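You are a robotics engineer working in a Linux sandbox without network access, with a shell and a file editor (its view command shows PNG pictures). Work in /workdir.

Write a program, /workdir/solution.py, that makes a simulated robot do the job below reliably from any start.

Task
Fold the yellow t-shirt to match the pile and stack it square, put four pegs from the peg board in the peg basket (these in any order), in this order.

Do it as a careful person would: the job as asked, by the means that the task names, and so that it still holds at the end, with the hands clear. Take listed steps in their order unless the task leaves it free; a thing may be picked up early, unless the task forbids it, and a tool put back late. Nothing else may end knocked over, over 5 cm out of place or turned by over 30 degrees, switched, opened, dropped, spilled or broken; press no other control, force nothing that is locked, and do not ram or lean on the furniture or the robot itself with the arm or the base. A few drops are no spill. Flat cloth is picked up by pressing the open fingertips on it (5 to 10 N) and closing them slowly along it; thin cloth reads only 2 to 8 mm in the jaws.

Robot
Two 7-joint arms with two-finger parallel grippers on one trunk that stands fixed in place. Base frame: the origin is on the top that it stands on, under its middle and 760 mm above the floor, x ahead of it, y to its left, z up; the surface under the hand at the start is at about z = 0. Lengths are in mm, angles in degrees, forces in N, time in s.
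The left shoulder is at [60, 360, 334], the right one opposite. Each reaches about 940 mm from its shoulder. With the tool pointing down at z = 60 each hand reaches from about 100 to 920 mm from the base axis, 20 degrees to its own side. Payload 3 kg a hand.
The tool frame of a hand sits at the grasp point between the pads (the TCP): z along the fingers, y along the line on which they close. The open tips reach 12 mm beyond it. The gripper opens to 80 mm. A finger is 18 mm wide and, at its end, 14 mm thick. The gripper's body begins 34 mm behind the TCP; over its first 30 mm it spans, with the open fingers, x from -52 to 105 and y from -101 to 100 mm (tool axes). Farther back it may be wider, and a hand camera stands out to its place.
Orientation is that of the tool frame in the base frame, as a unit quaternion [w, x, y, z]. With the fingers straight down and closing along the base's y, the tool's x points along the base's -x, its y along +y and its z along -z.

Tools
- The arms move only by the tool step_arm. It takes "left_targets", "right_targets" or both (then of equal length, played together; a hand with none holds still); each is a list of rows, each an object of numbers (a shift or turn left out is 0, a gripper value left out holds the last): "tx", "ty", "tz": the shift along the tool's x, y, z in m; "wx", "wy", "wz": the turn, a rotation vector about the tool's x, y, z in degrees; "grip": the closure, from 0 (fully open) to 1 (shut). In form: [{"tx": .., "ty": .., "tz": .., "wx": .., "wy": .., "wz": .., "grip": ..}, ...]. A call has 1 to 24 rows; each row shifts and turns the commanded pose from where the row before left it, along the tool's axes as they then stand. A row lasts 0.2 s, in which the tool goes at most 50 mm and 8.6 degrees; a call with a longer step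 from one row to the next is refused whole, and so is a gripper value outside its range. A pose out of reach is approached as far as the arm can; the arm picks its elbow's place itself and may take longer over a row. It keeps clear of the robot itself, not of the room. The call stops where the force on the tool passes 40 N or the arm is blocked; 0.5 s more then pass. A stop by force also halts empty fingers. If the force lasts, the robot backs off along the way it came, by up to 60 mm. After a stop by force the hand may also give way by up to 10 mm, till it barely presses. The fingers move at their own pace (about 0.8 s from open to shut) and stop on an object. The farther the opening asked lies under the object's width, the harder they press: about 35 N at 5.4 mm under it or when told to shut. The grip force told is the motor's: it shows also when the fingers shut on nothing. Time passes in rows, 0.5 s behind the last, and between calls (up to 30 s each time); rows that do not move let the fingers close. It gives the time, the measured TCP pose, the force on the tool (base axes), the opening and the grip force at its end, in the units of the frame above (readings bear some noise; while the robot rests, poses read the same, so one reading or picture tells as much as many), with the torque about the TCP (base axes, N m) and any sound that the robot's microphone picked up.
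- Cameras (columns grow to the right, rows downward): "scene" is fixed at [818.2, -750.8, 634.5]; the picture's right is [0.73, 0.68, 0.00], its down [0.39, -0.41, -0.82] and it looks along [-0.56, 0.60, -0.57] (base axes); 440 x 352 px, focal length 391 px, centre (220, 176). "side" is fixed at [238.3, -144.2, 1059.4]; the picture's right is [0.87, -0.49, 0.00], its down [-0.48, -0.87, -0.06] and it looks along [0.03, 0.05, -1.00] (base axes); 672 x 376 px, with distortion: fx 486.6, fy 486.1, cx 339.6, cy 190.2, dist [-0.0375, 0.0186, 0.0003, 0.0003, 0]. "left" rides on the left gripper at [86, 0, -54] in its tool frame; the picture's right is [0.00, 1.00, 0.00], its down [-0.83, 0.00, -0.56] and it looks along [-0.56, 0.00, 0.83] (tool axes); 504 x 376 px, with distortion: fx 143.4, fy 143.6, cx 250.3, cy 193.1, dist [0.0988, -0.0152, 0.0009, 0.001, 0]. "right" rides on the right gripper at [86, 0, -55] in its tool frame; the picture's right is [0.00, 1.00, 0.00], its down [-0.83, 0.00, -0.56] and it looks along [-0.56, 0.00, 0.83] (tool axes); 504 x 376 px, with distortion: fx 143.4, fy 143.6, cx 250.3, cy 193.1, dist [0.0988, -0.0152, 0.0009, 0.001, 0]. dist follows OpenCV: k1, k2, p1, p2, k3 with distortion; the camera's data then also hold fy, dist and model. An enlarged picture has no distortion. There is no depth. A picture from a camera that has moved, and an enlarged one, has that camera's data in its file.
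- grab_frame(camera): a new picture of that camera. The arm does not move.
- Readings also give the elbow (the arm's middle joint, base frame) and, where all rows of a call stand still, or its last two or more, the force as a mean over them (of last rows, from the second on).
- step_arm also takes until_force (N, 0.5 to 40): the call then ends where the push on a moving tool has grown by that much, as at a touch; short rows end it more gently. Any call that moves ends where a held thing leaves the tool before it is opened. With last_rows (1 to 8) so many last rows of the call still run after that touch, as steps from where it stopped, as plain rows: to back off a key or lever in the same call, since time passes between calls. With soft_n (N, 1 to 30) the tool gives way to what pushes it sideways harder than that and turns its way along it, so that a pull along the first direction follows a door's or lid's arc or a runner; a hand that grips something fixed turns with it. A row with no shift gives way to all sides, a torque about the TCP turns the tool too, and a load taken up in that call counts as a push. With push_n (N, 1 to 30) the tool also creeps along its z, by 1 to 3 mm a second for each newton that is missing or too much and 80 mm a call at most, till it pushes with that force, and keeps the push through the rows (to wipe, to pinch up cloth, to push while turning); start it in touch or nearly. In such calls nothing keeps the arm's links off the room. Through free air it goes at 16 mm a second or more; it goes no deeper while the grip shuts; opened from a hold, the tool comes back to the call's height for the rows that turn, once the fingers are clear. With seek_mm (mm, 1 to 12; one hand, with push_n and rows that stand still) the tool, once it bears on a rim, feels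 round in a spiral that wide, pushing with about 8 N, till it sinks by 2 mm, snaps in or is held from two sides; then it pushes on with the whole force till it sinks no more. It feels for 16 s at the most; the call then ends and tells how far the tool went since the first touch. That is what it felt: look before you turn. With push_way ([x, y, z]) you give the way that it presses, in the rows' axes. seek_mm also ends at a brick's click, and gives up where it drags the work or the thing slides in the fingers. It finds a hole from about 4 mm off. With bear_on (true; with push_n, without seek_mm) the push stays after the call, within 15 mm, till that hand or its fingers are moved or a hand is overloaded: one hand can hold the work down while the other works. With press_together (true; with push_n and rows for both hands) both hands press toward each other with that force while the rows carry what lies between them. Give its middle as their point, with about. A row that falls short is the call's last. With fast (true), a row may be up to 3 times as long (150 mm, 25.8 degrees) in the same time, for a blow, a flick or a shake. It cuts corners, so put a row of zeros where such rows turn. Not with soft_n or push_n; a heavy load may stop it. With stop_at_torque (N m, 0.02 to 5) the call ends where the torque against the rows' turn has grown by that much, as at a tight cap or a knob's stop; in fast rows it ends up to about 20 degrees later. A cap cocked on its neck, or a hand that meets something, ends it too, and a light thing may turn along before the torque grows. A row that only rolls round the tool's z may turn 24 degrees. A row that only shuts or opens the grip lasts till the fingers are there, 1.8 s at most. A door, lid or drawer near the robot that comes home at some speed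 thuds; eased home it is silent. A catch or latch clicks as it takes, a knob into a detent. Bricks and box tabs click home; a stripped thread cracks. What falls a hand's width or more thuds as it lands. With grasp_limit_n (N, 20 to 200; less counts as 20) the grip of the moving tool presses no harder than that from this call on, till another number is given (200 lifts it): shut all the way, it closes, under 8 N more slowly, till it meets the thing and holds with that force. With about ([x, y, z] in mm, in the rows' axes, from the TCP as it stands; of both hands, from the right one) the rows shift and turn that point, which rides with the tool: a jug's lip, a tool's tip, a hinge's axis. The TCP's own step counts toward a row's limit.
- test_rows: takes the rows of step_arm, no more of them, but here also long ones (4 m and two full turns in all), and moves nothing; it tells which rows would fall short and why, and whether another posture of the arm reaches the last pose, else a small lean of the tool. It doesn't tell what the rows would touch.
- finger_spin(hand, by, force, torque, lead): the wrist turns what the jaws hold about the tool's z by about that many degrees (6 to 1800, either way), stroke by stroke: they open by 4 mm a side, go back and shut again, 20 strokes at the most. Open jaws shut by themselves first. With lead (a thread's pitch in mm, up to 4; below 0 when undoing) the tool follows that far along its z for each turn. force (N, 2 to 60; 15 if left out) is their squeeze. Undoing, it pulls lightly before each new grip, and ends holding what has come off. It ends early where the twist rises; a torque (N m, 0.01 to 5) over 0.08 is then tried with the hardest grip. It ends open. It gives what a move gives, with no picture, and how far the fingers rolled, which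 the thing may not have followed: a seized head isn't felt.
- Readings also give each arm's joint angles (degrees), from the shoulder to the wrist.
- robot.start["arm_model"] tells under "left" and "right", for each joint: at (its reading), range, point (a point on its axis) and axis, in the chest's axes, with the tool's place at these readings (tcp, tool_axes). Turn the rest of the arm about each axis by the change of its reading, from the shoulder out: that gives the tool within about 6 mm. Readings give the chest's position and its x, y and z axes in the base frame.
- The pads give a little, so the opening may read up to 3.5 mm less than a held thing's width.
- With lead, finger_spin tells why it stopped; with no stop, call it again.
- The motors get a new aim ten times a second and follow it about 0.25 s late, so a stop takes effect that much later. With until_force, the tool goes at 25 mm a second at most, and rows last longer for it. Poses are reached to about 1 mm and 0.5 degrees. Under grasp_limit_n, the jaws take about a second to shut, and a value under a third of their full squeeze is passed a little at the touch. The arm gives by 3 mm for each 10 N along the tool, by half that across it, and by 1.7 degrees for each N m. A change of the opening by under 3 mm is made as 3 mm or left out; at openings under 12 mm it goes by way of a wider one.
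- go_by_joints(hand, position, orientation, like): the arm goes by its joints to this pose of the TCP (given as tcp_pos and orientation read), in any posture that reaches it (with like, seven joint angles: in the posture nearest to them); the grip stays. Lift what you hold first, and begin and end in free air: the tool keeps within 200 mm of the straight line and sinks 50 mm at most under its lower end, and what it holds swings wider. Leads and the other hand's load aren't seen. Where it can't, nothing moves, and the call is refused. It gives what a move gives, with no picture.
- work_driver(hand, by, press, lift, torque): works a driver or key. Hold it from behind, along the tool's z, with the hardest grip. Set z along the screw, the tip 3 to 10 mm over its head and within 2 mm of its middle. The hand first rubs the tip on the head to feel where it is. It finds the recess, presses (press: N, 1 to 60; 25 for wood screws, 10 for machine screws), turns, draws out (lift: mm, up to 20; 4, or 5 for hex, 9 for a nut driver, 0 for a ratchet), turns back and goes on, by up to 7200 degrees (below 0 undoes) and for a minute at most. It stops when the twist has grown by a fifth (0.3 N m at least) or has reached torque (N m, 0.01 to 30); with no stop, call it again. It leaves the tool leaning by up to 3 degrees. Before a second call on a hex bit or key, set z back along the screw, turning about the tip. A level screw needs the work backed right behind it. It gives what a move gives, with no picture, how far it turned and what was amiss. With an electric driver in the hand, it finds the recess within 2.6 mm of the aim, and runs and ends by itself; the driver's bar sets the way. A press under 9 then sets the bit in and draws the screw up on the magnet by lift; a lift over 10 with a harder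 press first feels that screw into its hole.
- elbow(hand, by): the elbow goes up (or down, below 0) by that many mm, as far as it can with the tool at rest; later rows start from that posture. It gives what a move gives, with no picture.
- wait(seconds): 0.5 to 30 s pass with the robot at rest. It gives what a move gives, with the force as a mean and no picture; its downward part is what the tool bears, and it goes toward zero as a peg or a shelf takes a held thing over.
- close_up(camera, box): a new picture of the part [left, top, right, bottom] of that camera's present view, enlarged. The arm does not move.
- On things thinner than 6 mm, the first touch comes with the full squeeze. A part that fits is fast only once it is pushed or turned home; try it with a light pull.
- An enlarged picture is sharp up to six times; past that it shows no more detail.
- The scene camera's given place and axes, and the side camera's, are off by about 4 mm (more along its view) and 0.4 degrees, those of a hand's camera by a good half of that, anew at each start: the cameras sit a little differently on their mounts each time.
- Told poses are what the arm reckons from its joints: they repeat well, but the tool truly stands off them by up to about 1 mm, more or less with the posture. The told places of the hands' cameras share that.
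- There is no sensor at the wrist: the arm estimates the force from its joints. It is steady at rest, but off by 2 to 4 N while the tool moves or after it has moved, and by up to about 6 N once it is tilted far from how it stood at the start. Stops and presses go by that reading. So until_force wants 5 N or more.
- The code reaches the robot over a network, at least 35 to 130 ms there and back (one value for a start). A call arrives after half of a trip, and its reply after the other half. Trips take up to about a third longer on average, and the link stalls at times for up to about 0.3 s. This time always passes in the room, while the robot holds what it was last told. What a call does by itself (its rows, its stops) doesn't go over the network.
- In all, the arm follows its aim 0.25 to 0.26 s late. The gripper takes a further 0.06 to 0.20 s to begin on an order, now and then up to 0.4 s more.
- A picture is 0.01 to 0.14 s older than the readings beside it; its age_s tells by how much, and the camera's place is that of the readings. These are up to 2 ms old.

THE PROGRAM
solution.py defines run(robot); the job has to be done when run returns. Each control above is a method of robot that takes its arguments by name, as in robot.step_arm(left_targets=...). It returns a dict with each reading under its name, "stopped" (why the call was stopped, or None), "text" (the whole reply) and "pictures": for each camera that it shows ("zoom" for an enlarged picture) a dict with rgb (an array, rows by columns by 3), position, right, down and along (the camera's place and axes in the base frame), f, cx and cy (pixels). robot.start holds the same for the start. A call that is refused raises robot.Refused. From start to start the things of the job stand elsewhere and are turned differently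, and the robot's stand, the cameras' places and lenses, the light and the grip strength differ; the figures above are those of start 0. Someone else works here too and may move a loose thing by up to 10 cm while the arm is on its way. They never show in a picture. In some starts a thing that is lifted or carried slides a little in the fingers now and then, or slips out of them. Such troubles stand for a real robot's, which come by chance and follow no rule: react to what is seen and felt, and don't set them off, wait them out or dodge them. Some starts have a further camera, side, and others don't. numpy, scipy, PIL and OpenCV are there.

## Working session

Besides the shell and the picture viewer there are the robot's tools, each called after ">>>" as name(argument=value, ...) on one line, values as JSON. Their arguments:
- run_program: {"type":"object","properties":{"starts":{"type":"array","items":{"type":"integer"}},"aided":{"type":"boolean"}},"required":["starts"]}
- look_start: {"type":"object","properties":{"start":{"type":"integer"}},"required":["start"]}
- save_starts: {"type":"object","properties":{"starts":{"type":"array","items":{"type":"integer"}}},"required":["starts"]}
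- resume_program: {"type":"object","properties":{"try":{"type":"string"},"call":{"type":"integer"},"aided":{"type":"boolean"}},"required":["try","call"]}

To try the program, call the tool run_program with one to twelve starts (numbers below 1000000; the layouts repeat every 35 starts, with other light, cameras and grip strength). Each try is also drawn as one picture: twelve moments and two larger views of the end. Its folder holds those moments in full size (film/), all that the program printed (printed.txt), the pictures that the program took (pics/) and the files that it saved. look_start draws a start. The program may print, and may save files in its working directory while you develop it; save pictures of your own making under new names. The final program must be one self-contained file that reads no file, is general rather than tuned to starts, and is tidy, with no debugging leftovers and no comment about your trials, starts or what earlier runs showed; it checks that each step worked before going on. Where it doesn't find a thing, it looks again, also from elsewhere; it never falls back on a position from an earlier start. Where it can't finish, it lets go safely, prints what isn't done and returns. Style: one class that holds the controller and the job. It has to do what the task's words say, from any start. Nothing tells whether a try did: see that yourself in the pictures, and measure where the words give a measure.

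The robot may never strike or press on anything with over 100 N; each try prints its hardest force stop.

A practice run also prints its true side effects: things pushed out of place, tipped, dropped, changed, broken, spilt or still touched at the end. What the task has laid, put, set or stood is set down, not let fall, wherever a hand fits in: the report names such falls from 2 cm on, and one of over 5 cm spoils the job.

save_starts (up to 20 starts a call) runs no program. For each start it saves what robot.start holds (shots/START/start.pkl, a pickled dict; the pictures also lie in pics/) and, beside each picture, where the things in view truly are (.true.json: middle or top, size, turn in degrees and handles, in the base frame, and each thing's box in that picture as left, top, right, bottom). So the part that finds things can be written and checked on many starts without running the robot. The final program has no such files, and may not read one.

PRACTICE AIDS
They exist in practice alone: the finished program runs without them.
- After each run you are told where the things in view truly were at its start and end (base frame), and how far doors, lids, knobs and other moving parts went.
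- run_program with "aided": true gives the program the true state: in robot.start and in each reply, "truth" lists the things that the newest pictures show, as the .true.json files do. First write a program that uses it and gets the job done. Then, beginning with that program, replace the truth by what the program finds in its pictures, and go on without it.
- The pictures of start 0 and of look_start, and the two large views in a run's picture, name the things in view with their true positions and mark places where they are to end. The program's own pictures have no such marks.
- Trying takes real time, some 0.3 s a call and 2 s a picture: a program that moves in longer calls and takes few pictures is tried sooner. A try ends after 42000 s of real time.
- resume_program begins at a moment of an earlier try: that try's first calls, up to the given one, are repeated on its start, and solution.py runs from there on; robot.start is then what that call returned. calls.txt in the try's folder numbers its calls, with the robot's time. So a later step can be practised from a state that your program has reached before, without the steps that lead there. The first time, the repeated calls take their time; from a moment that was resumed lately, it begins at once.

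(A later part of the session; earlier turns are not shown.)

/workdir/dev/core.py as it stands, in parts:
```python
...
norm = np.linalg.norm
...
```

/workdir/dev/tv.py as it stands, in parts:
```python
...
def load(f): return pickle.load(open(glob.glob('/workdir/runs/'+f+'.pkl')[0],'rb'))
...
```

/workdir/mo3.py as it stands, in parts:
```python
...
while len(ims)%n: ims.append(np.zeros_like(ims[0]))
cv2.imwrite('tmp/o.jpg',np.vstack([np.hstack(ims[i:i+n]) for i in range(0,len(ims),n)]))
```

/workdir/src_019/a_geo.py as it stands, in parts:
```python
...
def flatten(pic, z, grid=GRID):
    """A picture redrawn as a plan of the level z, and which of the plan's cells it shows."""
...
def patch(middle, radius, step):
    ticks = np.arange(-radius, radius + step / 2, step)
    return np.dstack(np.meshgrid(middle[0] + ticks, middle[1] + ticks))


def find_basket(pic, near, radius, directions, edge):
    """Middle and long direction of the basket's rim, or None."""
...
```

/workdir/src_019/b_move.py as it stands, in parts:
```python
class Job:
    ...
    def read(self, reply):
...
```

```bash
cd /workdir; sed -n '271,$p' src/c_cloth.py
```

```text
                swap = norm(left - self.ends[0]) < norm(right - self.ends[0])
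            else:
                swap = (heading(angle(left - right) - 90) @ heading(way) < 0) != self.face_up(cloth, way)
            left, right = (right, left) if swap else (left, right)
            self.keep('hem', marks=[left, right], ends=self.ends)
            if turned or abs(wrap(angle(left - right) - 90)) < 108:
                return self.lay_by_hem(left, right)
            return self.turn(right, left)
        spots = self.sleeves(cloth, hem) if hem and self.last[:1] != ['sleeves'] else None
        if spots is not None:
            self.keep('sleeves', marks=spots, ends=self.ends)
            return self.spread(*spots, 'sleeves')
        spots = self.extremities(cloth)
        self.keep('spread', marks=() if spots is None else spots, ends=self.ends)
        return self.toss(cloth) if spots is None or len(self.shunned) > 5 else self.spread(*spots, 'spread')

    def ready(self, shape):
        """Whether a pattern is that of the whole shirt, face down, with its collar away from the robot."""
        self.note('pattern', shape)
        return (area(self.red) < 500 and abs(wrap(shape['way'])) < 22 and 405 - self.ease < shape['length'] < 445
                and shape['misfit'] < 5.5 + 0.1 * self.ease and abs(shape['skew']) < 22 + self.ease)

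    def open_out(self):
        """Works the shirt until it lies ready to fold, asking less of it as time goes by. Gives outline and pattern."""
        for looks in range(VARY('looks', 20)):
            cloth, self.ease = self.look(), max(looks - 7, 0)
            hem = self.find_hem(cloth)
            self.note('look', self.last, 'red', area(self.red), 'leaf', area(self.leaf), 'hem', hem)
            if hem and self.last[:1] == ['lay']:
                true = self.whole(cloth, hem) and self.smooth(hem)
                shape = pattern(cloth, np.mean(hem['corners'], 0), hem['way']) if true else None
                if true and self.ready(shape):
                    return cloth, shape
                true = true and self.last != ['lay', 'lay']
            else:
                true = hem and (self.last[:1] == ['turn'] or hem['hung'] and self.whole(cloth, hem))
            try:
                self.shake(cloth, hem, true)
            except RuntimeError:
                self.blame()
                self.recover()
        raise RuntimeError('the shirt does not come open')

    # Folding and stacking

    def turn_over(self, goals, leans):
        """Carries what the hands hold through an arc to {hand: goal}."""
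        starts = {hand: self.tcp(hand)[:2] for hand in goals}

        def place(hand, t):
            run = goals[hand][:2] - starts[hand]
            height = 18 + (goals[hand][2] - 18) * t / np.pi + 0.41 * norm(run) * np.sin(t)
            return at(starts[hand] + run * (1 - np.cos(t)) / 2, height)

        arc = [dict({hand: dict(pos=place(hand, t), lean=lean) for hand in goals}, speed=160)
               for t, lean in zip(np.radians([30, 60, 90, 125, 155, 180]), leans)]
        self.go(*arc[:3])
        self.check_hold(goals)
        self.go(*arc[3:])

    def draw_off(self, shifts):
        """Lets go of the cloth and draws the hands off it by {hand: shift}."""
        self.set_jaws(shifts, 16)
        self.go({hand: dict(pos=self.tcp(hand) + by, lean=self.lean[hand]) for hand, by in shifts.items()}
                | dict(speed=100))

    def draw_in(self, hand, hem, way):
        """Pulls a held sleeve on across the back until that hand's camera shows the fold far enough in."""
        out = SIDE[hand] * heading(way + 90)
        for _ in range(3):
            image, seen = flatten(self.photo(hand, box(hem + 305 * heading(way) + 110 * out, 110, 90)), 12)
            yellow = parts(grow(tones(image, seen)[2], 2, -4, 2), 2000)
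            if not yellow:
                return
            edges = side_edge(yellow[0], hem, way, SIDE[hand], np.arange(220, 390, CELL))
            excess = max(np.percentile(edges, 70), edges.max() - 12) - VARY('fold', FOLD)
            pull = min(2 * excess, (self.tcp(hand)[:2] - hem) @ out + 45)
            self.note('held edge', hand, (self.tcp(hand)[:2] - hem) @ out, edges[::10], 'excess', excess)
            self.keep('held', image=image, mask=yellow[0], frame=(hem, way))
            if pull < 10:
                return
            self.go(self.shifted([hand], at(-pull / 2 * out, 8), 120), self.shifted([hand], at(-pull * out, 0), 120))

    def fold_side(self, hand, cloth, hem, way):
        """Folds in the side toward that hand, which takes the sleeve while the other takes the hem's corner."""
        along, out = heading(way), SIDE[hand] * heading(way + 90)
        for attempt in range(4):
            ring = outline(cloth)
            u, v = (ring - hem) @ out, (ring - hem) @ along
            beyond = u > FOLD + 26
            if not beyond.any():
                return cloth
            beyond &= sample(self.room, ring) > 12 + 16 * attempt
            spots, low, high = {}, beyond & (v < 200), beyond & (v >= 200)
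            if high.any():
                spots[hand] = inward(cloth, ring[high][(u + 0.3 * v)[high].argmax()], 16), way - SIDE[hand] * 90
            if low.any():
                corner = ring[low][(u - 0.5 * v)[low].argmax()] + 16 * along - 7 * out
                corner += np.clip(2 * (202 + 8 * attempt - norm(corner - SHOULDER[hand])), 0, 40) * along
                if all(norm(corner - spot) > 250 for spot, _ in spots.values()):
                    yaws = way + SIDE[hand] * np.array([180, 168, 156, 144])
                    roomy = (yaw for yaw in yaws if off_stand(hand, at(corner, 0), yaw, (0, 0)) > 112)
                    spots[OTHER[hand]] = corner, next(roomy, yaws[-1])
            if not spots:
                break
            self.keep('flip', marks=[spot for spot, _ in spots.values()])
            goals = {}
            for taker, (spot, _) in spots.items():
                flap = (spot - hem) @ out - FOLD
                if taker == hand:
                    run, height = max(2 * flap - min(VARY('slack', 66), 0.7 * flap), 50), 40
                else:
                    taper = np.interp((spot - hem) @ along, (60, 160), (50, 0))
                    run, height = np.clip(118, 2 * flap - 8, 2 * flap + taper), 30
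                goals[taker] = at(spot - run * out, height)
            try:
                if len(spots) == 1:
                    self.clear()
                self.pinch(spots, 30)
                self.turn_over(goals, np.outer([5, 10, 16, 20, 20, 20], out))
                if hand in spots:
                    self.draw_in(hand, hem, way)
                self.draw_off({taker: at(-18 * out, 16) if taker == hand else at(-32 * out, 5) for taker in spots})
            except RuntimeError:
                self.blame()
                self.set_jaws(HANDS, 30)
            cloth = self.look(12)
            self.note('free edge', hand, side_edge(cloth, hem, way, SIDE[hand], np.arange(220, 390, 20)), 'low', side_edge(cloth, hem, way, SIDE[hand], np.arange(20, 220, 40)))
        if ((outline(cloth) - hem) @ out).max() > FOLD + 30:
            raise RuntimeError('a side does not stay folded in')
        return cloth

    def take_near_end(self, cloth, way, length, side, inset, gap, z):
        """Pinches folded cloth of about that length by the corners of its near end. Gives far end, axis, sides' lengths."""
        middle, way, size = rectangle(cloth, way, 12)
        v, u = axes(way) @ (GRID[cloth] - middle).T
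        sticking_out = max(abs(u).max() - size[1] / 2, abs(v).max() - size[0] / 2 - 8)
        self.note('shape', middle, way, size, 'out', sticking_out)
        self.keep('strip' if length > 300 else 'packet')
        if abs(size - (length, PILE_SIZE[1])).max() > VARY('size', 26) or sticking_out > VARY('out', 20):
            raise RuntimeError('the folded shirt is out of shape')
        low, high = np.percentile(u[v < 50 - size[0] / 2], [3, 97])
        sides = (low + high) / 2 + min(side, (high - low) / 2 - 11) * np.array([1, -1])
        ends = [v[abs(u - side) < 5].min(initial=20 - size[0] / 2) for side in sides]
        spots = {hand: (middle + (end + inset, side) @ axes(way), way - SIDE[hand] * 90)
                 for hand, end, side in zip(HANDS, ends, sides)}
        far = v[abs(u) < 70].max() - 3
        self.note('spots', spots, 'sides', sides, 'ends', ends, 'far', far, 'length', far - np.mean(ends))
        self.pinch(spots, gap, z, twist=45)
        return middle + far * heading(way), way, far - np.array(ends)

    def fold_hem_up(self, cloth, way):
        """Folds the hem up onto the back, leaving the shirt a little longer than those on the pile."""
        top, way, _ = self.take_near_end(cloth, way, 416, 66, VARY('hd', 18), VARY('hg', 42), 26)
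        ahead, aside = axes(way) @ (top - self.span()[0])
        run = (2 * (ahead - PACKET - VARY('half', 18)), aside) @ axes(way)
        goals = {hand: at(self.tcp(hand)[:2] + run, VARY('hz', 50)) for hand in HANDS}
        self.turn_over(goals, np.outer([18, 30, 30, 26, 18, 12], -heading(way)))
        self.draw_off(dict.fromkeys(HANDS, at(18 * unit(run), 16)))

    def lift_packet(self, cloth, way):
        """Takes the folded shirt by its fold and lifts it until it hangs free. Gives how far below each hand."""
        _, way, lengths = self.take_near_end(cloth, way, PACKET, VARY('pu', 72), VARY('pd', 16), VARY('pg', 44), 36)
        (middle, direction, width), self.toe = self.span(), 0
        self.go(self.line(middle + 15 * heading(way), direction, width, 110, speed=150),
                self.line(middle + 80 * heading(way), direction, width, PILE_TOP + lengths.mean() + 35, speed=200))
        self.check_hold()
        self.zoom('hang', [*self.span()[0], 170], 190)
        return lengths + 21

    def collar_aside(self, pile, way):
        """How far the collar end of the half-laid shirt lies to the left of the pile's axis; 0 if that is unclear."""
        lengths, sides = np.arange(-190, 0, CELL), []
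        for hand in HANDS:
            corner = pile + (-100, SIDE[hand] * 75) @ axes(way)
            image, seen = flatten(self.photo(hand, np.add(box(corner, 140, 140), (0, 0, PILE_TOP))), PILE_TOP + 8)
            yellow = grow(tones(image, seen)[2], 2, -6, 4)
            self.keep('half' + hand[0], image=image, mask=yellow)
            edges = side_edge(yellow, pile, way, SIDE[hand], lengths)
            tip = min((edges > 8).argmax(), 60)
            sides.append(np.median(edges[tip + 14:tip + 27]))
        self.note('collar end', sides)
        return (sides[0] - sides[1]) / 2 if 130 < sum(sides) < 225 else 0

    def lay_on_pile(self, pile, way, hangs):
        """Sets the hanging shirt's collar on the pile's near edge, true to it, and lays the rest out away from it."""
        along, width, near, low = heading(way), self.span()[2], VARY('tip', 12) - hangs.mean() / 2, VARY('low', 42)

        def line(laid, lean=0.0, ahead=0.0, **more):
            heights = low + (hangs + 12 - low) * (1 - laid)
            return dict({hand: dict(pos=at(pile + (near + ahead + run, SIDE[hand] * width / 2) @ axes(way), PILE_TOP + z),
                                    yaw=way - SIDE[hand] * 90, lean=-lean * along)
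                         for hand, run, z in zip(HANDS, hangs - heights, heights)}, **more)

        def cramped(lean):
            return any(strain(hand, pose['pos'], pose['lean']) or off_stand('left', **pose) < 100
                       for hand, pose in line(0, lean).items())

        lean = next((lean for lean in range(0, 45, 5) if not cramped(lean)), 45)
        low += 1.2 * max(max(norm(reachable(hand, pose['pos'])) for hand, pose in line(1).items()) - 20, 0)
        self.note('lean', lean, 'low', low, 'hangs', hangs, 'near', near)
        self.go(line(0, lean / 2, 100, speed=220))
        for first in True, False:
            self.go(line(0, lean, speed=120), line(0, lean, rows=2), line(0.58, lean / 3, speed=130))
            self.check_hold()
            aside = self.collar_aside(pile, way) if first else 0
            if abs(aside) < 10:
                break
            self.go(line(0, lean, speed=150))
            hangs = hangs + np.clip(0.42 * aside, -14, 14) * np.array([-1, 1])
        self.go(line(0.94, speed=130), line(1, speed=80))
        self.set_jaws(HANDS, VARY('loose', 22))
        self.go(self.shifted(HANDS, at(VARY('draw', 6) * along, 45), 120), line(0.1, ahead=130, speed=300))

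    def stack_faults(self, pile, way):
        """By how many mm the stacked shirt misses being neat: 0 where it is. Each side is seen from right above."""
        views = []
        for side in 1, -1:
            pic = self.overhead(pile + side * 100 * heading(way + 90) + (20, -59), 480, 250, 250)
            image, seen = flatten(pic, PILE_TOP + 16)
            views.append(tones(image, seen)[1:])
            self.keep('stack' if side > 0 else 'stackr', pic, image, views[-1][1])
        blue, yellow, red = np.where((GRID - pile) @ heading(way + 90) > 0, *views)
        cloth = find_cloth(yellow, red)
        self.portrait(pile, way)
        if cloth is None or area(cloth & red) < 800:
            return np.inf
        if area(grow(blue, -4) & ~grow(cloth, 26) & (norm(GRID - pile, axis=2) < 170)) > 600:
            return np.inf
        cloth = grow(cloth, -2)
        middle, direction, size = rectangle(cloth, way, 15)
        shape = middle + np.array(box((0, 0), *size / 2))[:, :2] @ axes(direction)
        edges = abs(abs((shape - pile) @ axes(way).T) - PILE_SIZE / 2).max()
        sticking_out = (abs((outline(cloth) - middle) @ axes(direction).T) - size / 2).max(0)
        off_middle = abs((GRID[cloth & red].mean(0) - middle) @ heading(direction + 90))
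        self.note('stack', (middle - pile) @ axes(way).T, direction - way, size, 'edges', edges, 'out', sticking_out, 'red', area(cloth & red), off_middle)
        return max(edges - 22, *(abs(size - PILE_SIZE) - 22), *(sticking_out - (17, 13)), off_middle - 20, 0)

    def take_back(self, pile, way):
        """Takes the stacked shirt off the pile by its top layer and lays it in the lane again."""
        spot = pile + 50 * heading(way)
        self.clear(left=dict(pos=at(spot, 200), yaw=way - 90, gap=36))
        self.pinch(dict(left=(spot, way - 90)), 36, PILE_TOP + 40)
        self.trail('left')

    def fold_shirt(self):
        """Folds and stacks the shirt, and begins anew if it comes out untidy. Tells whether it is neat."""
        self.survey()
        for left_over in range(VARY('attempts', 4))[::-1]:
            with contextlib.suppress(RuntimeError):
                cloth, shape = self.open_out()
                for hand in 'left', 'right', 'left':
                    cloth = self.fold_side(hand, cloth, shape['hem'], shape['way'])
                self.fold_hem_up(cloth, shape['way'])
                pile = self.find_pile()
                self.lay_on_pile(*pile, self.lift_packet(self.look(22), shape['way']))
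                faults = self.stack_faults(*pile)
                if not faults or not left_over or VARY('once', False):
                    return not faults
                self.take_back(*pile)
            self.recover()
        return False
```

```bash
cd /workdir; cat src/d_pegs.py; cat build.py; cat dev/v19.py; ls; ls dev tmp | head -150
```

```text
    # The pegs

    def view_pegs(self, over):
        """A picture taken by the right hand with its camera over a place."""
        self.clear(right=dict(pos=at(over + (-40, 70), 330), yaw=90, lean=(0, -20), gap=34))
        return self.photo('right', box(over - (130, 0), 270, 250))

    def free_table(self, grid):
        """The cells of a plan where a peg could lie outside the basket."""
        outside = (abs((grid - self.basket[0]) @ axes(self.basket[1]).T) > BASKET_HALF + 13).any(2)
        return outside & (grid[..., 0] < self.edge - 20)

    def locate_basket(self, near):
        """Finds the basket from right above it; gives that picture."""
        for shift in (0, 0), (0, 0), (0, 0), (-60, 100), (0, -100), (-120, 0):
            pic = self.view_pegs(near + shift)
            found = find_basket(pic, near + shift, 150, np.arange(0, 180, 4), self.edge)
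            self.note('basket', found, self.thing('peg basket'))
            if found and norm(found[0] - near - shift) < 35:
                self.basket = found
                return pic
            near = found[0] if found else near
        raise RuntimeError('the basket is not found')

    def loose_pegs(self, pic, thorough):
        """The pegs outside the basket, looked for in that picture and, if thorough, from other places."""
        for over in None, (400, -330), (430, -130), (430, -500):
            middle = self.basket[0] - (130, 0) if over is None else np.array(over) - (100, 0)
            pic = pic if over is None else self.view_pegs(np.array(over))
            grid = patch(middle, 250, CELL)
            pegs = find_pegs(pic, grid, self.free_table(grid), np.arange(0, 180, 5))
            self.note('pegs', pegs)
            self.keep('pegs', pic)
            pegs = [peg for peg in pegs if len(self.failures(peg[1])) < 6]
            if pegs or not thorough:
                return pegs
        return []

    def failures(self, middle):
        """The hands that have failed at a peg there."""
        return [hand for hand, spot in self.missed if norm(spot - middle) < 20]

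    def easiest(self, pegs):
        """The peg to take next, and the others."""
        def trouble(i):
            score, middle, direction = pegs[i]
            crowded = finger_room(middle, direction, 34, pegs[:i] + pegs[i + 1:]) < 2
            return 2 * (score < 0.5) + len(self.failures(middle)) + crowded, -norm(middle - SHOULDER['right'])

        first = min(range(len(pegs)), key=trouble)
        return pegs[first][1:], pegs[:first] + pegs[first + 1:]

    def plan_grasp(self, middle, direction, others, hands):
        """The best way to take a peg: hand, spot, yaw, lean, opening, and whether it suits the basket as so held."""
        plans = []
        for hand, flip, skew, offset in itertools.product(hands, (0, 180), (0, -25, 25, -45, 45), (0, -14, 14, -26, 26)):
            yaw = wrap(direction + flip + skew, -SIDE[hand] * 90)
            pos = at(middle + offset * heading(direction), 25)
            gap = 34 + 0.6 * abs(skew)
            risk = 50 * self.failures(middle).count(hand) + 70 * (finger_room(pos[:2], yaw, gap, others) < 2)
            for pitch, roll in itertools.product(range(-35, 36, 5), (0, -9, 9)):
                lean = (pitch, roll) @ axes(yaw)
                body = pos + BODY @ attitude(yaw, lean).T
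                over_basket = (abs((body[:, :2] - self.basket[0]) @ axes(self.basket[1]).T) < BASKET_HALF + 12).all(1)
                faults = (strain(hand, pos, lean), (32 + 22 * over_basket - body[:, 2]).max(),
                          95 - off_stand('right', pos, yaw, lean),
                          abs(wrap(yaw - angle(middle - SHOULDER[hand]))) - 150, abs(yaw + SIDE[hand] * 90) - 150)
                direct = hand == 'right' and pitch == 0 and abs(offset) < 20 and not skew
                cost = (10 * np.maximum(faults, 0).sum() + 30 * (not direct) + risk + abs(roll)
                        + (abs(pitch) + abs(offset) + 2 * abs(skew)) / 3 + abs(yaw + SIDE[hand] * 90) / 30)
                plans.append((cost, hand, pos[:2], yaw, lean, gap, direct))
        self.note('plan', *min(plans, key=lambda plan: plan[0]))
        return min(plans, key=lambda plan: plan[0])[1:]

    def take_peg(self, middle, direction, others):
        """Looks at a peg from close by, grips it and lifts it; gives the plan for that, and where its middle was."""
        hand, spot, yaw, lean, gap, _ = self.plan_grasp(middle, direction, others, HANDS)
        trial = hand, middle
        try:
            aside = dict(right=dict(pos=np.array([560, -470, 480]), yaw=80)) if hand == 'left' else {}
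            if aside:
                self.clear(**aside)
            self.clear(**aside, **{hand: dict(pos=self.above(hand, spot, 135), yaw=yaw, lean=lean, gap=gap)})
            pic, grid = self.photo(hand, box(middle, 110, 110)), patch(middle, 110, 1.0)
            pegs = find_pegs(pic, grid, self.free_table(grid), direction + np.arange(-21, 22, 3))
            self.note('close', pegs, self.nearest_peg(middle))
            self.keep('close', pic)
            pegs = [peg[1:] for peg in pegs if (abs((peg[1] - middle) @ axes(direction).T) < (45, 20)).all()]
            if not pegs:
                trial = None, middle
                raise RuntimeError('the peg is not where it was seen')
            hand, spot, yaw, lean, gap, _ = plan = self.plan_grasp(*pegs[0], others, [hand])
            self.travel({hand: dict(pos=self.above(hand, spot, 135), yaw=yaw, lean=lean, gap=gap)})
            self.go(*({hand: dict(pos=at(spot, z), lean=lean), 'speed': speed} for z, speed in ((70, 200), (44, 70))))
            self.feel({hand: dict(pos=at(spot, 14), lean=lean), 'speed': 12})
            if self.tcp(hand)[2] > 42:
                raise RuntimeError('a finger has landed on something')
            self.set_jaws([hand], 0)
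            if not 9 < self.opening(hand) < 21:
                raise RuntimeError('the peg is not in the jaws')
        except RuntimeError:
            self.missed.append(trial)
            raise
        self.go(self.shifted([hand], (0, 0, 50), 150))
        return plan, pegs[0][0]

    def set_down(self, hand, spot, yaw, lean, start):
        """Lowers the held peg until it touches, shifts it along its length if it lands high, and lets go of it."""
        for shift in 0, 14, -14, 0:
            place = spot + shift * heading(yaw)
            self.go({hand: dict(pos=at(place, 90), yaw=yaw, lean=lean), 'speed': 250},
                    {hand: dict(pos=at(place, start), lean=lean), 'speed': 100})
            if self.opening(hand) < 5:
                raise RuntimeError('the peg has slipped')
            self.feel({hand: dict(pos=at(place, 12), lean=lean), 'speed': 16})
            self.note('set down', self.tcp(hand))
            if self.tcp(hand)[2] < 47:
                break
        self.set_jaws([hand], 26)
        self.go(self.shifted([hand], (0, 0, 60), 150))

    def put_in_basket(self, count, offset):
        """Lays a peg, held with its middle that far ahead, in the basket: two side by side, then two across them."""
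        def slot():
            way = self.basket[1] + 90 * (count % 4 > 1)
            spot = self.basket[0] + (20 if count % 2 else -20) * heading(way + 90)
            return spot - offset * heading(wrap(way, 60, 180)), wrap(way, 60, 180)

        self.go(dict(right=dict(pos=self.above('right', self.tcp('right'), 95)), speed=250),
                dict(right=dict(pos=at(self.basket[0], 120), yaw=slot()[1]), speed=300))
        pic = self.photo('right', box(self.basket[0], 200, 200))
        found = find_basket(pic, self.basket[0], 20, self.basket[1] + np.arange(-8, 9, 2), self.edge)
        self.note('recheck', found, self.thing('peg basket'))
        self.keep('recheck', pic)
        if found and norm(found[0] - self.basket[0]) < 14:
            self.basket = found
        else:
            self.go(dict(right=dict(pos=at(self.basket[0] + (-40, 70), 330), yaw=90, lean=(0, -20)), speed=300))
            found = find_basket(self.photo('right', box(self.basket[0], 250, 250)), self.basket[0], 130,
                                np.arange(0, 180, 4), self.edge)
            if not found:
                raise RuntimeError('the basket is not where it was seen')
            self.basket = found
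        self.set_down('right', *slot(), (0, 0), 72)

    def open_spot(self):
        """A bare place on the table that both hands reach with ease."""
        cost = norm(GRID - (400, -40), axis=2) + 20 * np.maximum(75 - self.room, 0)
        cost[(X < 340) | (X > self.edge - 70) | (abs(Y) > 150)] = np.inf
        return GRID.reshape(-1, 2)[cost.argmin()]

    def drop_peg(self):
        """After a failed step, sets down a peg that is still held."""
        for hand in HANDS:
            for place in self.open_spot(), self.tcp(hand)[:2]:
                if self.holds(hand) and self.tcp(hand)[2] > 60:
                    with contextlib.suppress(RuntimeError):
                        self.go(self.shifted([hand], (0, 0, max(95 - self.tcp(hand)[2], 1)), 150))
                        self.set_down(hand, place, self.yaw[hand], self.lean[hand], 72)
            if self.shut[hand]:
                self.set_jaws([hand], 26)

    def basket_pegs(self):
        """Puts the pegs in the basket, first moving into the open those that lie too near the arm. Gives the count."""
        image, seen = flatten(self.overhead((360, -100), 560, 300, 480), 5)
        warm, blue, *_ = tones(image, seen)
        self.map_things(grow(warm | blue, 2, -4, 2))
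        right_side = GRID[self.things & (Y < -190) & (X > 400)]
        near = right_side.mean(0) if len(right_side) else np.array([450.0, -330.0])
        count, moved = 0, []
        for _ in range(24):
            try:
                pegs, moved = moved or self.loose_pegs(self.locate_basket(near), count < 4), []
                near = self.basket[0]
                if not pegs or count >= 4 and pegs[0][0] < 0.5:
                    break
                peg, others = self.easiest(pegs)
                (hand, spot, yaw, lean, _, direct), middle = self.take_peg(*peg, others)
                if direct:
                    self.put_in_basket(count, (middle - spot) @ heading(yaw))
                    count += 1
                else:
                    place = self.open_spot()
                    self.set_down(hand, place, yaw, lean, 40)
                    self.missed = [miss for miss in self.missed if norm(miss[1] - place) > 50]
                    moved = [(1, place + middle - spot, peg[1])]
            except RuntimeError:
                self.blame()
                self.drop_peg()
        return count

    def run(self):
        """Does the two steps in their order and leaves the hands clear; prints what is not done."""
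        try:
            if not self.fold_shirt():
                print('Not done: the shirt does not lie neatly on the pile.')
        except RuntimeError as trouble:
            print(f'Not done: the shirt is not stacked ({trouble}).')
        try:
            count = self.basket_pegs() if self.edge else 0
            if count < 4:
                print(f'Not done: only {count} of the four pegs were set down in the basket.')
        except RuntimeError as trouble:
            print(f'Not done: the pegs are not all in the basket ({trouble}).')
        try:
            self.clear()
        except RuntimeError as trouble:
            print(f'Not done: the hands are not parked ({trouble}).')


def run(robot):
    Job(robot).run()
"""build.py final | dev [variants.py]"""
import sys, re
src = open('/workdir/src/a_geo.py').read() + '\n\n' + ''.join(open(f'/workdir/src/{n}.py').read() for n in ('b_move', 'c_cloth', 'd_pegs'))
if sys.argv[1] == 'final':
    src = re.sub(r"^ *self\.(note|keep|saw|show|blame|zoom|spy|peek|portrait)\(.*\n", '', src, flags=re.M)
    src = re.sub(r" or VARY\('once', False\)", '', src)
    src = re.sub(r"VARY\('\w+', ([^()]+)\)", r'\1', src)
    out = sys.argv[2] if len(sys.argv) > 2 else '/workdir/solution.py'
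else:
    src = src.replace('contextlib.suppress(RuntimeError)', 'self.blaming()')
    src = src.replace('class Job:', open('/workdir/dev/hooks.py').read() + open('/workdir/dev/key.py').read() + '\nclass Job(Debug):')
    src = src[:src.index('def run(robot):')] + open(sys.argv[2]).read() + '''
def run(robot):
    st = KEY.get((round(robot.start['left_tcp_pos'][0]*10), round(robot.start['right_tcp_pos'][0]*10)))
    CHOICE.update(variant(st)); j = Job(robot); j.note('variant', st, CHOICE)
    try: main(j)
    except Exception:
        j.note(traceback.format_exc()); print('crash')
'''
    out = '/workdir/solution.py'
compile(src, 'solution.py', 'exec'); open(out, 'w').write(src); print(len(src.split('\n')), 'lines')
def variant(st):
    return dict(attempts=2,looks=14,size=36,out=30)
def main(j):
    try:
        j.note('RESULT', j.fold_shirt())
    except RuntimeError: j.blame()
    if time.time()-j.t0<4500: print('pegs',j.basket_pegs())
    j.clear()
build.py
dev
mo.py
mo2.py
mo3.py
mont.py
ov.sh
pics
runs
shots
solution.py
src
src_013
src_014
src_015
src_016
src_017
src_018
src_019
start0
tmp
dev:
core.py
core_old.py
dbg.py
e1.py
e2.py
e3.py
e4.py
e5.py
e6.py
e7.py
e8.py
fake.py
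hooks.py
key.py
kin.py
lib0.py
tv.py
v13.py
v14.py
v15.py
v16.py
v17.py
v18.py
v19.py
v_pegs.py
view.py

tmp:
a.png
all.py
b.png
c.txt
dry
dry10.py
dry5.py
dry6.py
dry8.py
dry9.py
final.py
hang.py
heap.py
hems.pkl
k.py
laid.pkl
m_scene0.png
m_scene1.png
m_scene2.png
m_side0.png
m_side1.png
m_side2.png
mm.py
o.jpg
o.png
o1.jpg
o2.jpg
o3.jpg
p.txt
pf.py
pf2.py
pf3.py
pf4.py
pg.py
pg2.py
pg3.py
pg4.py
pk.py
st.py
t1.py
t10.py
t11.py
t12.py
t14.py
t15.py
t16.py
t17.py
t18.py
t19.py
t2.py
t20.py
t21.py
t22.py
t23.py
t24.py
t25.py
t3.py
t30.py
t31.py
t32.py
t33.py
t34.py
t35.py
t36.py
t37.py
t38.pkl
t38.py
t39.py
t4.py
t5.py
t6.py
t7.py
t8.py
t9.py
```

```bash
cd /workdir; cat dev/hooks.py; cat tmp/t39.py; ls runs | tail; ls runs/019* | head -30; cat ov.sh
```

```text
import time, pickle, traceback, sys
CHOICE = {}
def VARY(name, default): return CHOICE.get(name, default)
class Debug:
    t0 = time.time(); k = 0; truth = None; shown = (None, None, None); pic = None
    def saw(s, reply): s.truth = reply.get('truth'); s.pic = reply['pictures']['zoom']
    def show(s, *a): s.shown = a
    def blame(s):
        e = sys.exc_info(); s.note('TROUBLE', str(e[1]), '>'.join(f.name for f in traceback.extract_tb(e[2])))
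    @contextlib.contextmanager
    def blaming(s):
        try: yield
        except RuntimeError: s.blame()
    def note(s, *a):
        r = s.reading
        f = lambda v: ' '.join('%.0f' % x for x in v)
        def nice(x):
            if isinstance(x, dict): return {k: nice(v) for k, v in x.items()}
            if isinstance(x, (list, tuple)): return [nice(v) for v in x]
            if isinstance(x, (np.ndarray, float, np.generic)): return np.round(x, 2 if np.max(np.abs(x*1.0)) < 2 else 1).tolist() if not isinstance(x, np.bool_) else bool(x)
            return x
        with open('log.txt', 'a') as o:
            if a[0] == 'step':
                goals = a[-1]; fr = sys._getframe(1)
                while fr.f_code.co_name in ('play', 'go', 'travel', 'repose', 'set_jaws'): fr = fr.f_back
                print('[%4.0f|%5.1f]' % (time.time()-s.t0, r['time_s']), fr.f_code.co_name, *[x for x in a[1:-1] if x != {'fast': True} and x != {}], *['%s %s (%s) F %s w%.1f g%.0f j%d/%d' % (h[0].upper(), f(r[h+'_tcp_pos']), f(np.array(goals[h])-r[h+'_tcp_pos']), f(r[h+'_ft_force']), r[h+'_gripper_width'], r[h+'_grip_force'], *r[h+'_joint angles'][1:3]) for h in goals], file=o)
                std = tuple(k+':' for k in r)
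                extra = [l for l in r['text'].split('\n') if l.strip() and not l.startswith(std) and not l.startswith(('chest', 'truth', 'stops so far'))]
                if extra or r['stopped']: print('      ', r['stopped'], str(extra)[:400], file=o)
                with open('joints.txt', 'a') as j: print(r['time_s'], r['left_joint angles'], r['right_joint angles'], file=j)
            else: print('   ', *[nice(x) for x in a], file=o)
    def thing(s, name):
        for t in s.truth or []:
            if t['name'].startswith(name) and 'centre' in t: return {k: v for k, v in t.items() if k not in ('name', 'box')}
    def nearest_peg(s, p):
        T = [t for t in s.truth or [] if t['name'] == 'peg' and 'centre' in t]
        if T: t = min(T, key=lambda t: norm(p-t['centre'][:2])); return t['centre'], t['yaw']
    def keep(s, name, pic=None, image=None, mask=None, marks=(), **more):
        if pic is None and image is None: pic, image, mask = s.shown
        pic = pic or s.pic
        s.k += 1; name = '%02d_%s' % (s.k, name)
        pickle.dump(dict(pic=pic, truth=s.truth, mask=None if mask is None else np.packbits(mask), marks=marks, time=s.reading['time_s'], edge=s.edge, things=None if s.things is None else np.packbits(s.things), state=(s.newer, s.last, s.ease, s.shunned, s.mid), basket=s.basket, pose=dict(s.pose), **more), open(name+'.pkl', 'wb'))
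        t = s.thing('yellow'); s.note('keep', name, *([t['own_corners'], t['neck'], t['lies_open'], t['top_z']] if t and 'peg' not in name and 'close' not in name and 'rech' not in name else []))
        if image is None:
            cv2.imwrite(name+'.jpg', pic['rgb'][:, :, ::-1]); return
        im = np.ascontiguousarray(np.clip(image, 0, 255).astype(np.uint8)[:, :, ::-1])
        px = lambda p: tuple(int(round(v)) for v in (np.array(p[:2])-ORIGIN)/CELL)
        if mask is not None: cv2.drawContours(im, cv2.findContours(mask.astype(np.uint8), 0, 1)[0], -1, (255, 0, 255), 1)
        if t:
            for p, c in zip(t['own_corners']+[t['neck']], [(0,0,255),(0,0,255),(0,255,0),(0,255,0),(255,255,255)]): cv2.circle(im, px(p), 3, c, -1)
        for i, p in enumerate(marks): cv2.drawMarker(im, px(p), (255, 0, 0), i % 2, 12, 2)
        ys = GRID[mask][:, 1] if mask is not None and mask.any() else np.zeros(1)
        top = int(np.clip((1200-600-ys.mean())/2-160, 0, 280))
        cv2.imwrite(name+'.jpg', im[::-1][top:top+320, 50:360])
    def zoom(s, name, c, r=260):
        if DRY: return
        pic = s.robot.start['pictures']['scene']; P = np.array(c, float)+r*np.array([[x, y, z*.8] for x in (-1, 1) for y in (-.7, .7) for z in (-1, 1)]); uv = project(pic, P)
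        h, w = pic['rgb'].shape[:2]; lo = np.clip(np.nanmin(uv, 0), 1, [w-50, h-50]); hi = np.clip(np.nanmax(uv, 0), lo+40, [w-1, h-1])
        try: s.saw(s.robot.close_up(camera='scene', box=[int(v) for v in (*lo, *hi)])); s.keep(name, s.pic)
        except s.robot.Refused as e: s.note(str(e))
    def spy(s, name, pile):
        if DRY: return
        if name == 'over': s.keep(name+'L', s.photo('left', [at(pile+[x, y], z) for x in (-200, 200) for y in (-150, 150) for z in (0, 300)]))
        s.zoom(name, [*pile, 250 if name == 'over' else 90], 270 if name == 'over' else 150)
    def peek(s, name, hands, wanted):
        if DRY or not wanted: return
        r = s.robot.grab_frame(camera='left'); s.truth = r.get('truth'); s.keep(name+'L', r['pictures']['left'])
        if name == 'mid': s.zoom(name, [*s.span()[0], 90], 220)
    def portrait(s, pile, way):
        s.note('TRUE', s.thing('yellow'), s.thing('folded blue'))
        if DRY: return
        try:
            s.clear(left=dict(pos=at(pile+[120, -190], 170), yaw=-125, lean=(0, 0), gap=70)); s.keep('oblique', s.photo('left', [at(pile+[x, y], z) for x in (-130, 130) for y in (-130, 130) for z in (0, 90)]))
            s.clear(left=dict(pos=np.array([420, 480, 520]), yaw=-90)); s.zoom('final', [*pile, 60], 140)
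        except RuntimeError: s.blame()
DRY = False
import glob,pickle,numpy as np,re
src=open('/workdir/src/a_geo.py').read().replace("return (middle, direction) if score > 1.2 else None","return middle, direction, score"); exec(src)
R=[]
for f in sorted(glob.glob('runs/01[4-9]_start*/*_recheck.pkl')):
    d=pickle.load(open(f,'rb')); b={t['name']:t for t in d['truth'] or []}.get('peg basket')
    m,w,s=find_basket(d['pic'],d['basket'][0],20,d['basket'][1]+np.arange(-8,9,2),d['edge'])
    R.append((round(float(s),2),f[5:-12],None if not b else round(norm(m-b['centre'][:2]))))
R.sort(); print(R[:14],len(R)); print(np.percentile([r[0] for r in R],[10,50,90]), max(r[2] or 0 for r in R if r[0]>1.2))
R=[]
for f in sorted(glob.glob('runs/01[4-9]_start*/*_pegs.pkl')):
    d=pickle.load(open(f,'rb')); T={t['name']:t for t in d['truth'] or []}; b,p=T.get('peg basket'),T.get('peg board')
    if not b or not p or norm(d['pic']['position'][:2]-b['centre'][:2])>60 or int(f.split('/')[-1][:2])%3: continue
    R.append([find_basket(d['pic'],np.array(t['centre'][:2]),40,np.arange(0,180,6),d['edge'])[2] for t in(b,p)])
print(np.percentile(R,[0,10,50,90,100],axis=0).round(2))
019_start16
019_start17
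019_start2
019_start20
019_start21
019_start4
019_start5
019_start6
019_start7
019_start9
runs/019_start13:
01_survey.jpg
01_survey.pkl
02_spread.jpg
02_spread.pkl
03_spread.jpg
03_spread.pkl
04_sleeves.jpg
04_sleeves.pkl
05_hem.jpg
05_hem.pkl
06_hem.jpg
06_hem.pkl
07_hem.jpg
07_hem.pkl
08_sleeves.jpg
08_sleeves.pkl
09_hem.jpg
09_hem.pkl
10_flip.jpg
10_flip.pkl
11_held.jpg
11_held.pkl
12_held.jpg
12_held.pkl
13_flip.jpg
13_flip.pkl
14_held.jpg
14_held.pkl
15_strip.jpg
r=$1; shift
for s in "$@"; do echo "== $s: $(grep -o '^\[ *[0-9]*' runs/${r}_start$s/log.txt | tail -1)"; grep -o 'keep [0-9]*_[a-z]*' runs/${r}_start$s/log.txt | sed 's/keep //' | grep -v -E 'pegs|close|recheck|stackr|half|oblique|final|hang|survey|held|pile' | tr '\n' ' '; echo; grep -E 'TROUBLE|RESULT|collar end|    stack |    shape ' runs/${r}_start$s/log.txt | sed -E 's/stopped in row [0-9]+ //; s/\(the readings are.*one//; s/; the commanded.*one//; s/open_out>shake>//; s/^ *shape \[[^]]*\]/  shape/' | cut -c1-150; done
```

```bash
cd /workdir; grep -n -E "basket|recheck|pegs" runs/019_start6/log.txt | cut -c1-260 | head -30; ls runs/019_start6/*peg*.jpg runs/019_start6/*rech*.jpg
cat > tmp/t40.py <<'E'
import glob,pickle,numpy as np,re
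src=open('/workdir/src/a_geo.py').read().replace("return (middle, direction) if score > 1.2 else None","return middle, direction, score"); exec(src)
for f in sorted(glob.glob('runs/019_start6/*_pegs.pkl'))[:3]:
    d=pickle.load(open(f,'rb')); T={t['name']:t for t in d['truth'] or []}; b,p=T.get('peg basket'),T.get('peg board')
    print(f,d['pic']['position'],d['edge'],[(t['centre'],t['yaw']) for t in (b,p) if t],[find_basket(d['pic'],np.array(t['centre'][:2]),40,np.arange(0,180,6),d['edge']) for t in(b,p) if t])
E
python3 tmp/t40.py
```

```text
119:    basket [[374.1, -390.8], 0] {'centre': [535.0, -385.0, 25.0], 'size': [150.0, 130.0, 50.0], 'yaw': 92.0, 'tilt': 0, 'foot_top_z': [0.0, 50.0]}
121:    basket [[362.1, -390.8], 0] {'centre': [535.0, -385.0, 25.0], 'size': [150.0, 130.0, 50.0], 'yaw': 92.0, 'tilt': 0, 'foot_top_z': [0.0, 50.0]}
122:    pegs [[0.33000001311302185, [254.1, -368.8], 135]]
123:    keep 19_pegs
160:[3341|237.2] put_in_basket 9 R 361 -391 119 (1 0 1) F -1 1 -0 w15.4 g20 j-16/-51
161:    recheck None {'centre': [535.0, -385.0, 25.0], 'size': [150.0, 130.0, 50.0], 'yaw': 92.0, 'tilt': 0, 'foot_top_z': [0.0, 50.0]}
162:    keep 22_recheck
163:[3355|239.9] put_in_basket 6 R 323 -321 330 (-1 0 -0) F 1 0 0 w15.4 g20 j-55/-25
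175:    basket [[360.1, -390.8], 0] {'centre': [535.0, -385.0, 25.0], 'size': [150.0, 130.0, 50.0], 'yaw': 92.0, 'tilt': 0, 'foot_top_z': [0.0, 50.0]}
176:    pegs []
177:    keep 23_pegs
179:    pegs [[0.28999999165534973, [476.0, -420.0], 95]]
180:    keep 24_pegs
196:    TROUBLE the peg is not in the jaws basket_pegs>take_peg
199:    basket [[360.1, -390.8], 0] {'centre': [539.0, -386.0, 25.0], 'size': [150.0, 130.0, 50.0], 'yaw': 92.0, 'tilt': 0, 'foot_top_z': [0.0, 50.0]}
200:    pegs []
201:    keep 26_pegs
203:    pegs [[0.23999999463558197, [478.0, -420.0], 95]]
204:    keep 27_pegs
219:    TROUBLE the peg is not in the jaws basket_pegs>take_peg
222:    basket [[344.1, -392.8], 0] {'centre': [544.0, -389.0, 25.0], 'size': [150.0, 130.0, 50.0], 'yaw': 89.0, 'tilt': 0, 'foot_top_z': [0.0, 50.0]}
223:    pegs []
224:    keep 29_pegs
226:    pegs [[0.25999999046325684, [482.0, -420.0], 90]]
227:    keep 30_pegs
242:    TROUBLE the peg is not in the jaws basket_pegs>take_peg
245:    basket [[342.1, -390.8], 0] {'centre': [548.0, -391.0, 25.0], 'size': [150.0, 130.0, 50.0], 'yaw': 87.0, 'tilt': 0, 'foot_top_z': [0.0, 50.0]}
246:    pegs []
247:    keep 32_pegs
249:    pegs [[0.2800000011920929, [438.0, -416.0], 90], [0.25999999046325684, [486.0, -420.0], 90]]
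runs/019_start6/19_pegs.jpg
runs/019_start6/22_recheck.jpg
runs/019_start6/23_pegs.jpg
runs/019_start6/24_pegs.jpg
runs/019_start6/26_pegs.jpg
runs/019_start6/27_pegs.jpg
runs/019_start6/29_pegs.jpg
runs/019_start6/30_pegs.jpg
runs/019_start6/32_pegs.jpg
runs/019_start6/33_pegs.jpg
runs/019_start6/35_pegs.jpg
runs/019_start6/36_pegs.jpg
runs/019_start6/38_recheck.jpg
runs/019_start6/39_pegs.jpg
runs/019_start6/41_pegs.jpg
runs/019_start6/43_pegs.jpg
runs/019_start6/45_pegs.jpg
runs/019_start6/47_pegs.jpg
runs/019_start6/48_pegs.jpg
runs/019_start6/50_pegs.jpg
runs/019_start6/52_pegs.jpg
runs/019_start6/53_pegs.jpg
runs/019_start6/55_pegs.jpg
runs/019_start6/56_pegs.jpg
runs/019_start6/58_pegs.jpg
runs/019_start6/59_pegs.jpg
runs/019_start6/61_pegs.jpg
runs/019_start6/62_pegs.jpg
runs/019_start6/64_recheck.jpg
runs/019_start6/65_pegs.jpg
runs/019_start6/67_pegs.jpg
runs/019_start6/69_recheck.jpg
runs/019_start6/70_pegs.jpg
runs/019_start6/19_pegs.pkl [ 333.9 -383.1  409. ] 626.0 [([535.0, -385.0, 25.0], 92.0), ([357.0, -389.0, 5.0], 91.0)] [(array([ 519., -387.]), np.int64(90), np.float32(1.2554951)), (array([ 361., -391.]), np.int64(0), np.float32(1.7246583))]
runs/019_start6/23_pegs.pkl [ 323.3 -382.7  410.5] 626.0 [([535.0, -385.0, 25.0], 92.0), ([358.0, -389.0, 5.0], 91.0)] [(array([ 519., -387.]), np.int64(90), np.float32(1.1211442)), (array([ 360., -391.]), np.int64(0), np.float32(1.7728596))]
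runs/019_start6/24_pegs.pkl [ 360.5 -322.1  408.5] 626.0 [([535.0, -385.0, 25.0], 92.0), ([358.0, -389.0, 5.0], 91.0)] [(array([ 523., -389.]), np.int64(90), np.float32(1.3998009)), (array([ 348., -387.]), np.int64(0), np.float32(1.7642014))]
```

```bash
cd /workdir; cat > tmp/t41.py <<'E'
import glob,pickle,numpy as np,re,sys
src=open('/workdir/src/a_geo.py').read(); exec(src)
ims=[]
for r in ['019_start6','019_start13','019_start14','019_start16','019_start17','019_start2','019_start9','019_start7']:
    fs=sorted(glob.glob(f'runs/{r}/*_pegs.pkl'))
    if not fs: continue
    d=pickle.load(open(fs[0],'rb')); T={t['name']:t for t in d['truth'] or []}
    g=patch((420,-360),230,1.25)
    im,seen=flatten(d['pic'],50,g)
    im=np.ascontiguousarray(np.clip(im,0,255).astype(np.uint8)[::-1,:,::-1]); cv2.putText(im,r,(5,15),0,.5,(255,255,255)); ims.append(im)
while len(ims)%4: ims.append(ims[0]*0)
cv2.imwrite('tmp/o.jpg',np.vstack([np.hstack(ims[i:i+4]) for i in range(0,len(ims),4)]))
E
python3 tmp/t41.py
```

```text
(no output)
```

View /workdir/tmp/o.jpg

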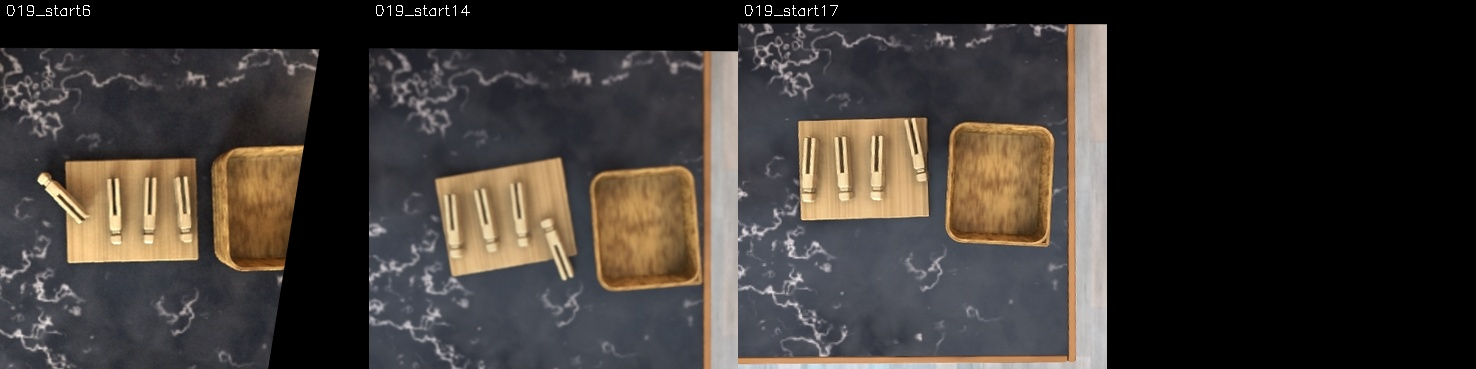

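```bash
cd /workdir; cat > tmp/t42.py <<'E'
import glob,pickle,numpy as np,re,sys
src=open('/workdir/src/a_geo.py').read().replace("return (middle, direction) if score > 1.2 else None","return middle, direction, score"); exec(src)
R=[]
for r in sorted(glob.glob('runs/0*_start*')):
    fs=sorted(glob.glob(f'{r}/*_pegs.pkl'))
    if not fs: continue
    d=pickle.load(open(fs[0],'rb')); T={t['name']:t for t in d['truth'] or []}
    b,p=T.get('peg basket'),T.get('peg board')
    if not b or not p: continue
    g=patch((420,-360),230,2.); im,seen=flatten(d['pic'],10,g)
    bright=im.max(2); table=np.median(im[seen&(bright<=np.percentile(bright[seen],25))],0)+8
    o=[]
    for t in b,p:
        m=(norm(g-t['centre'][:2],axis=2)<55)&seen
        c=np.median(im[m],0)+4
        o+=[np.log(c[0]/c[2]),np.log(c[2]/table[2])]
    R.append(o); print(r[5:],np.round(o,2),np.round([o[0]-o[2],o[1]-o[3]],2))
print(np.percentile(R,[0,10,50,90,100],axis=0).round(2))
E
python3 tmp/t42.py | tail -45
```

```text
014_start2 [ 1.02 -0.09  0.64  0.69] [ 0.38 -0.78]
014_start24 [0.81 0.21 0.57 0.48] [ 0.23 -0.28]
014_start25 [0.84 0.22 0.61 0.55] [ 0.23 -0.32]
014_start28 [ 1.08 -0.12  0.72  0.4 ] [ 0.37 -0.51]
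014_start3 [0.76 0.25 0.54 0.49] [ 0.22 -0.24]
014_start30 [0.75 0.16 0.52 0.46] [ 0.23 -0.31]
014_start34 [0.88 0.   0.56 0.61] [ 0.31 -0.61]
014_start9 [ 1.04 -0.14  0.64  0.56] [ 0.4  -0.71]
015_start15 [0.87 0.21 0.64 0.5 ] [ 0.23 -0.28]
015_start18 [0.85 0.23 0.63 0.54] [ 0.22 -0.31]
015_start25 [0.84 0.25 0.62 0.56] [ 0.22 -0.31]
015_start3 [0.75 0.28 0.53 0.53] [ 0.22 -0.24]
015_start30 [0.74 0.16 0.52 0.45] [ 0.23 -0.29]
015_start32 [0.78 0.04 0.53 0.39] [ 0.25 -0.35]
015_start34 [ 0.88 -0.02  0.56  0.57] [ 0.32 -0.59]
015_start9 [ 1.03 -0.16  0.65  0.51] [ 0.38 -0.67]
016_start18 [0.84 0.25 0.63 0.55] [ 0.21 -0.3 ]
016_start25 [0.84 0.23 0.61 0.55] [ 0.23 -0.32]
016_start28 [ 1.12 -0.19  0.71  0.42] [ 0.41 -0.61]
016_start3 [0.76 0.25 0.54 0.51] [ 0.23 -0.26]
016_start9 [ 1.04 -0.16  0.64  0.53] [ 0.4  -0.69]
017_start1 [0.96 0.17 0.68 0.48] [ 0.28 -0.3 ]
017_start12 [0.83 0.3  0.62 0.53] [ 0.21 -0.23]
017_start19 [0.78 0.12 0.48 0.68] [ 0.29 -0.56]
017_start21 [0.89 0.13 0.61 0.6 ] [ 0.28 -0.48]
017_start26 [ 1.09 -0.26  0.61  0.62] [ 0.48 -0.89]
017_start28 [ 1.11 -0.16  0.72  0.42] [ 0.4  -0.58]
017_start3 [0.76 0.26 0.53 0.51] [ 0.23 -0.25]
017_start34 [ 0.88 -0.02  0.56  0.59] [ 0.32 -0.61]
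017_start5 [ 0.96 -0.08  0.67  0.39] [ 0.29 -0.47]
017_start7 [ 1.14 -0.19  0.75  0.45] [ 0.39 -0.64]
017_start9 [ 1.02 -0.13  0.64  0.55] [ 0.38 -0.68]
018_start0 [0.66 0.13 0.46 0.37] [ 0.2  -0.24]
018_start1 [0.95 0.23 0.71 0.5 ] [ 0.24 -0.27]
018_start10 [ 0.99 -0.06  0.63  0.58] [ 0.35 -0.63]
018_start11 [0.78 0.21 0.52 0.55] [ 0.26 -0.34]
018_start8 [ 1.05 -0.06  0.76  0.5 ] [ 0.29 -0.56]
019_start14 [0.79 0.17 0.52 0.52] [ 0.27 -0.35]
019_start17 [0.76 0.22 0.54 0.55] [ 0.22 -0.33]
019_start6 [ 0.97 -0.06  0.59  0.59] [ 0.38 -0.64]
[[ 0.65 -0.54  0.44  0.35]
 [ 0.75 -0.16  0.5   0.42]
 [ 0.87  0.16  0.61  0.53]
 [ 1.07  0.25  0.71  0.61]
 [ 1.2   0.3   0.76  0.71]]
```

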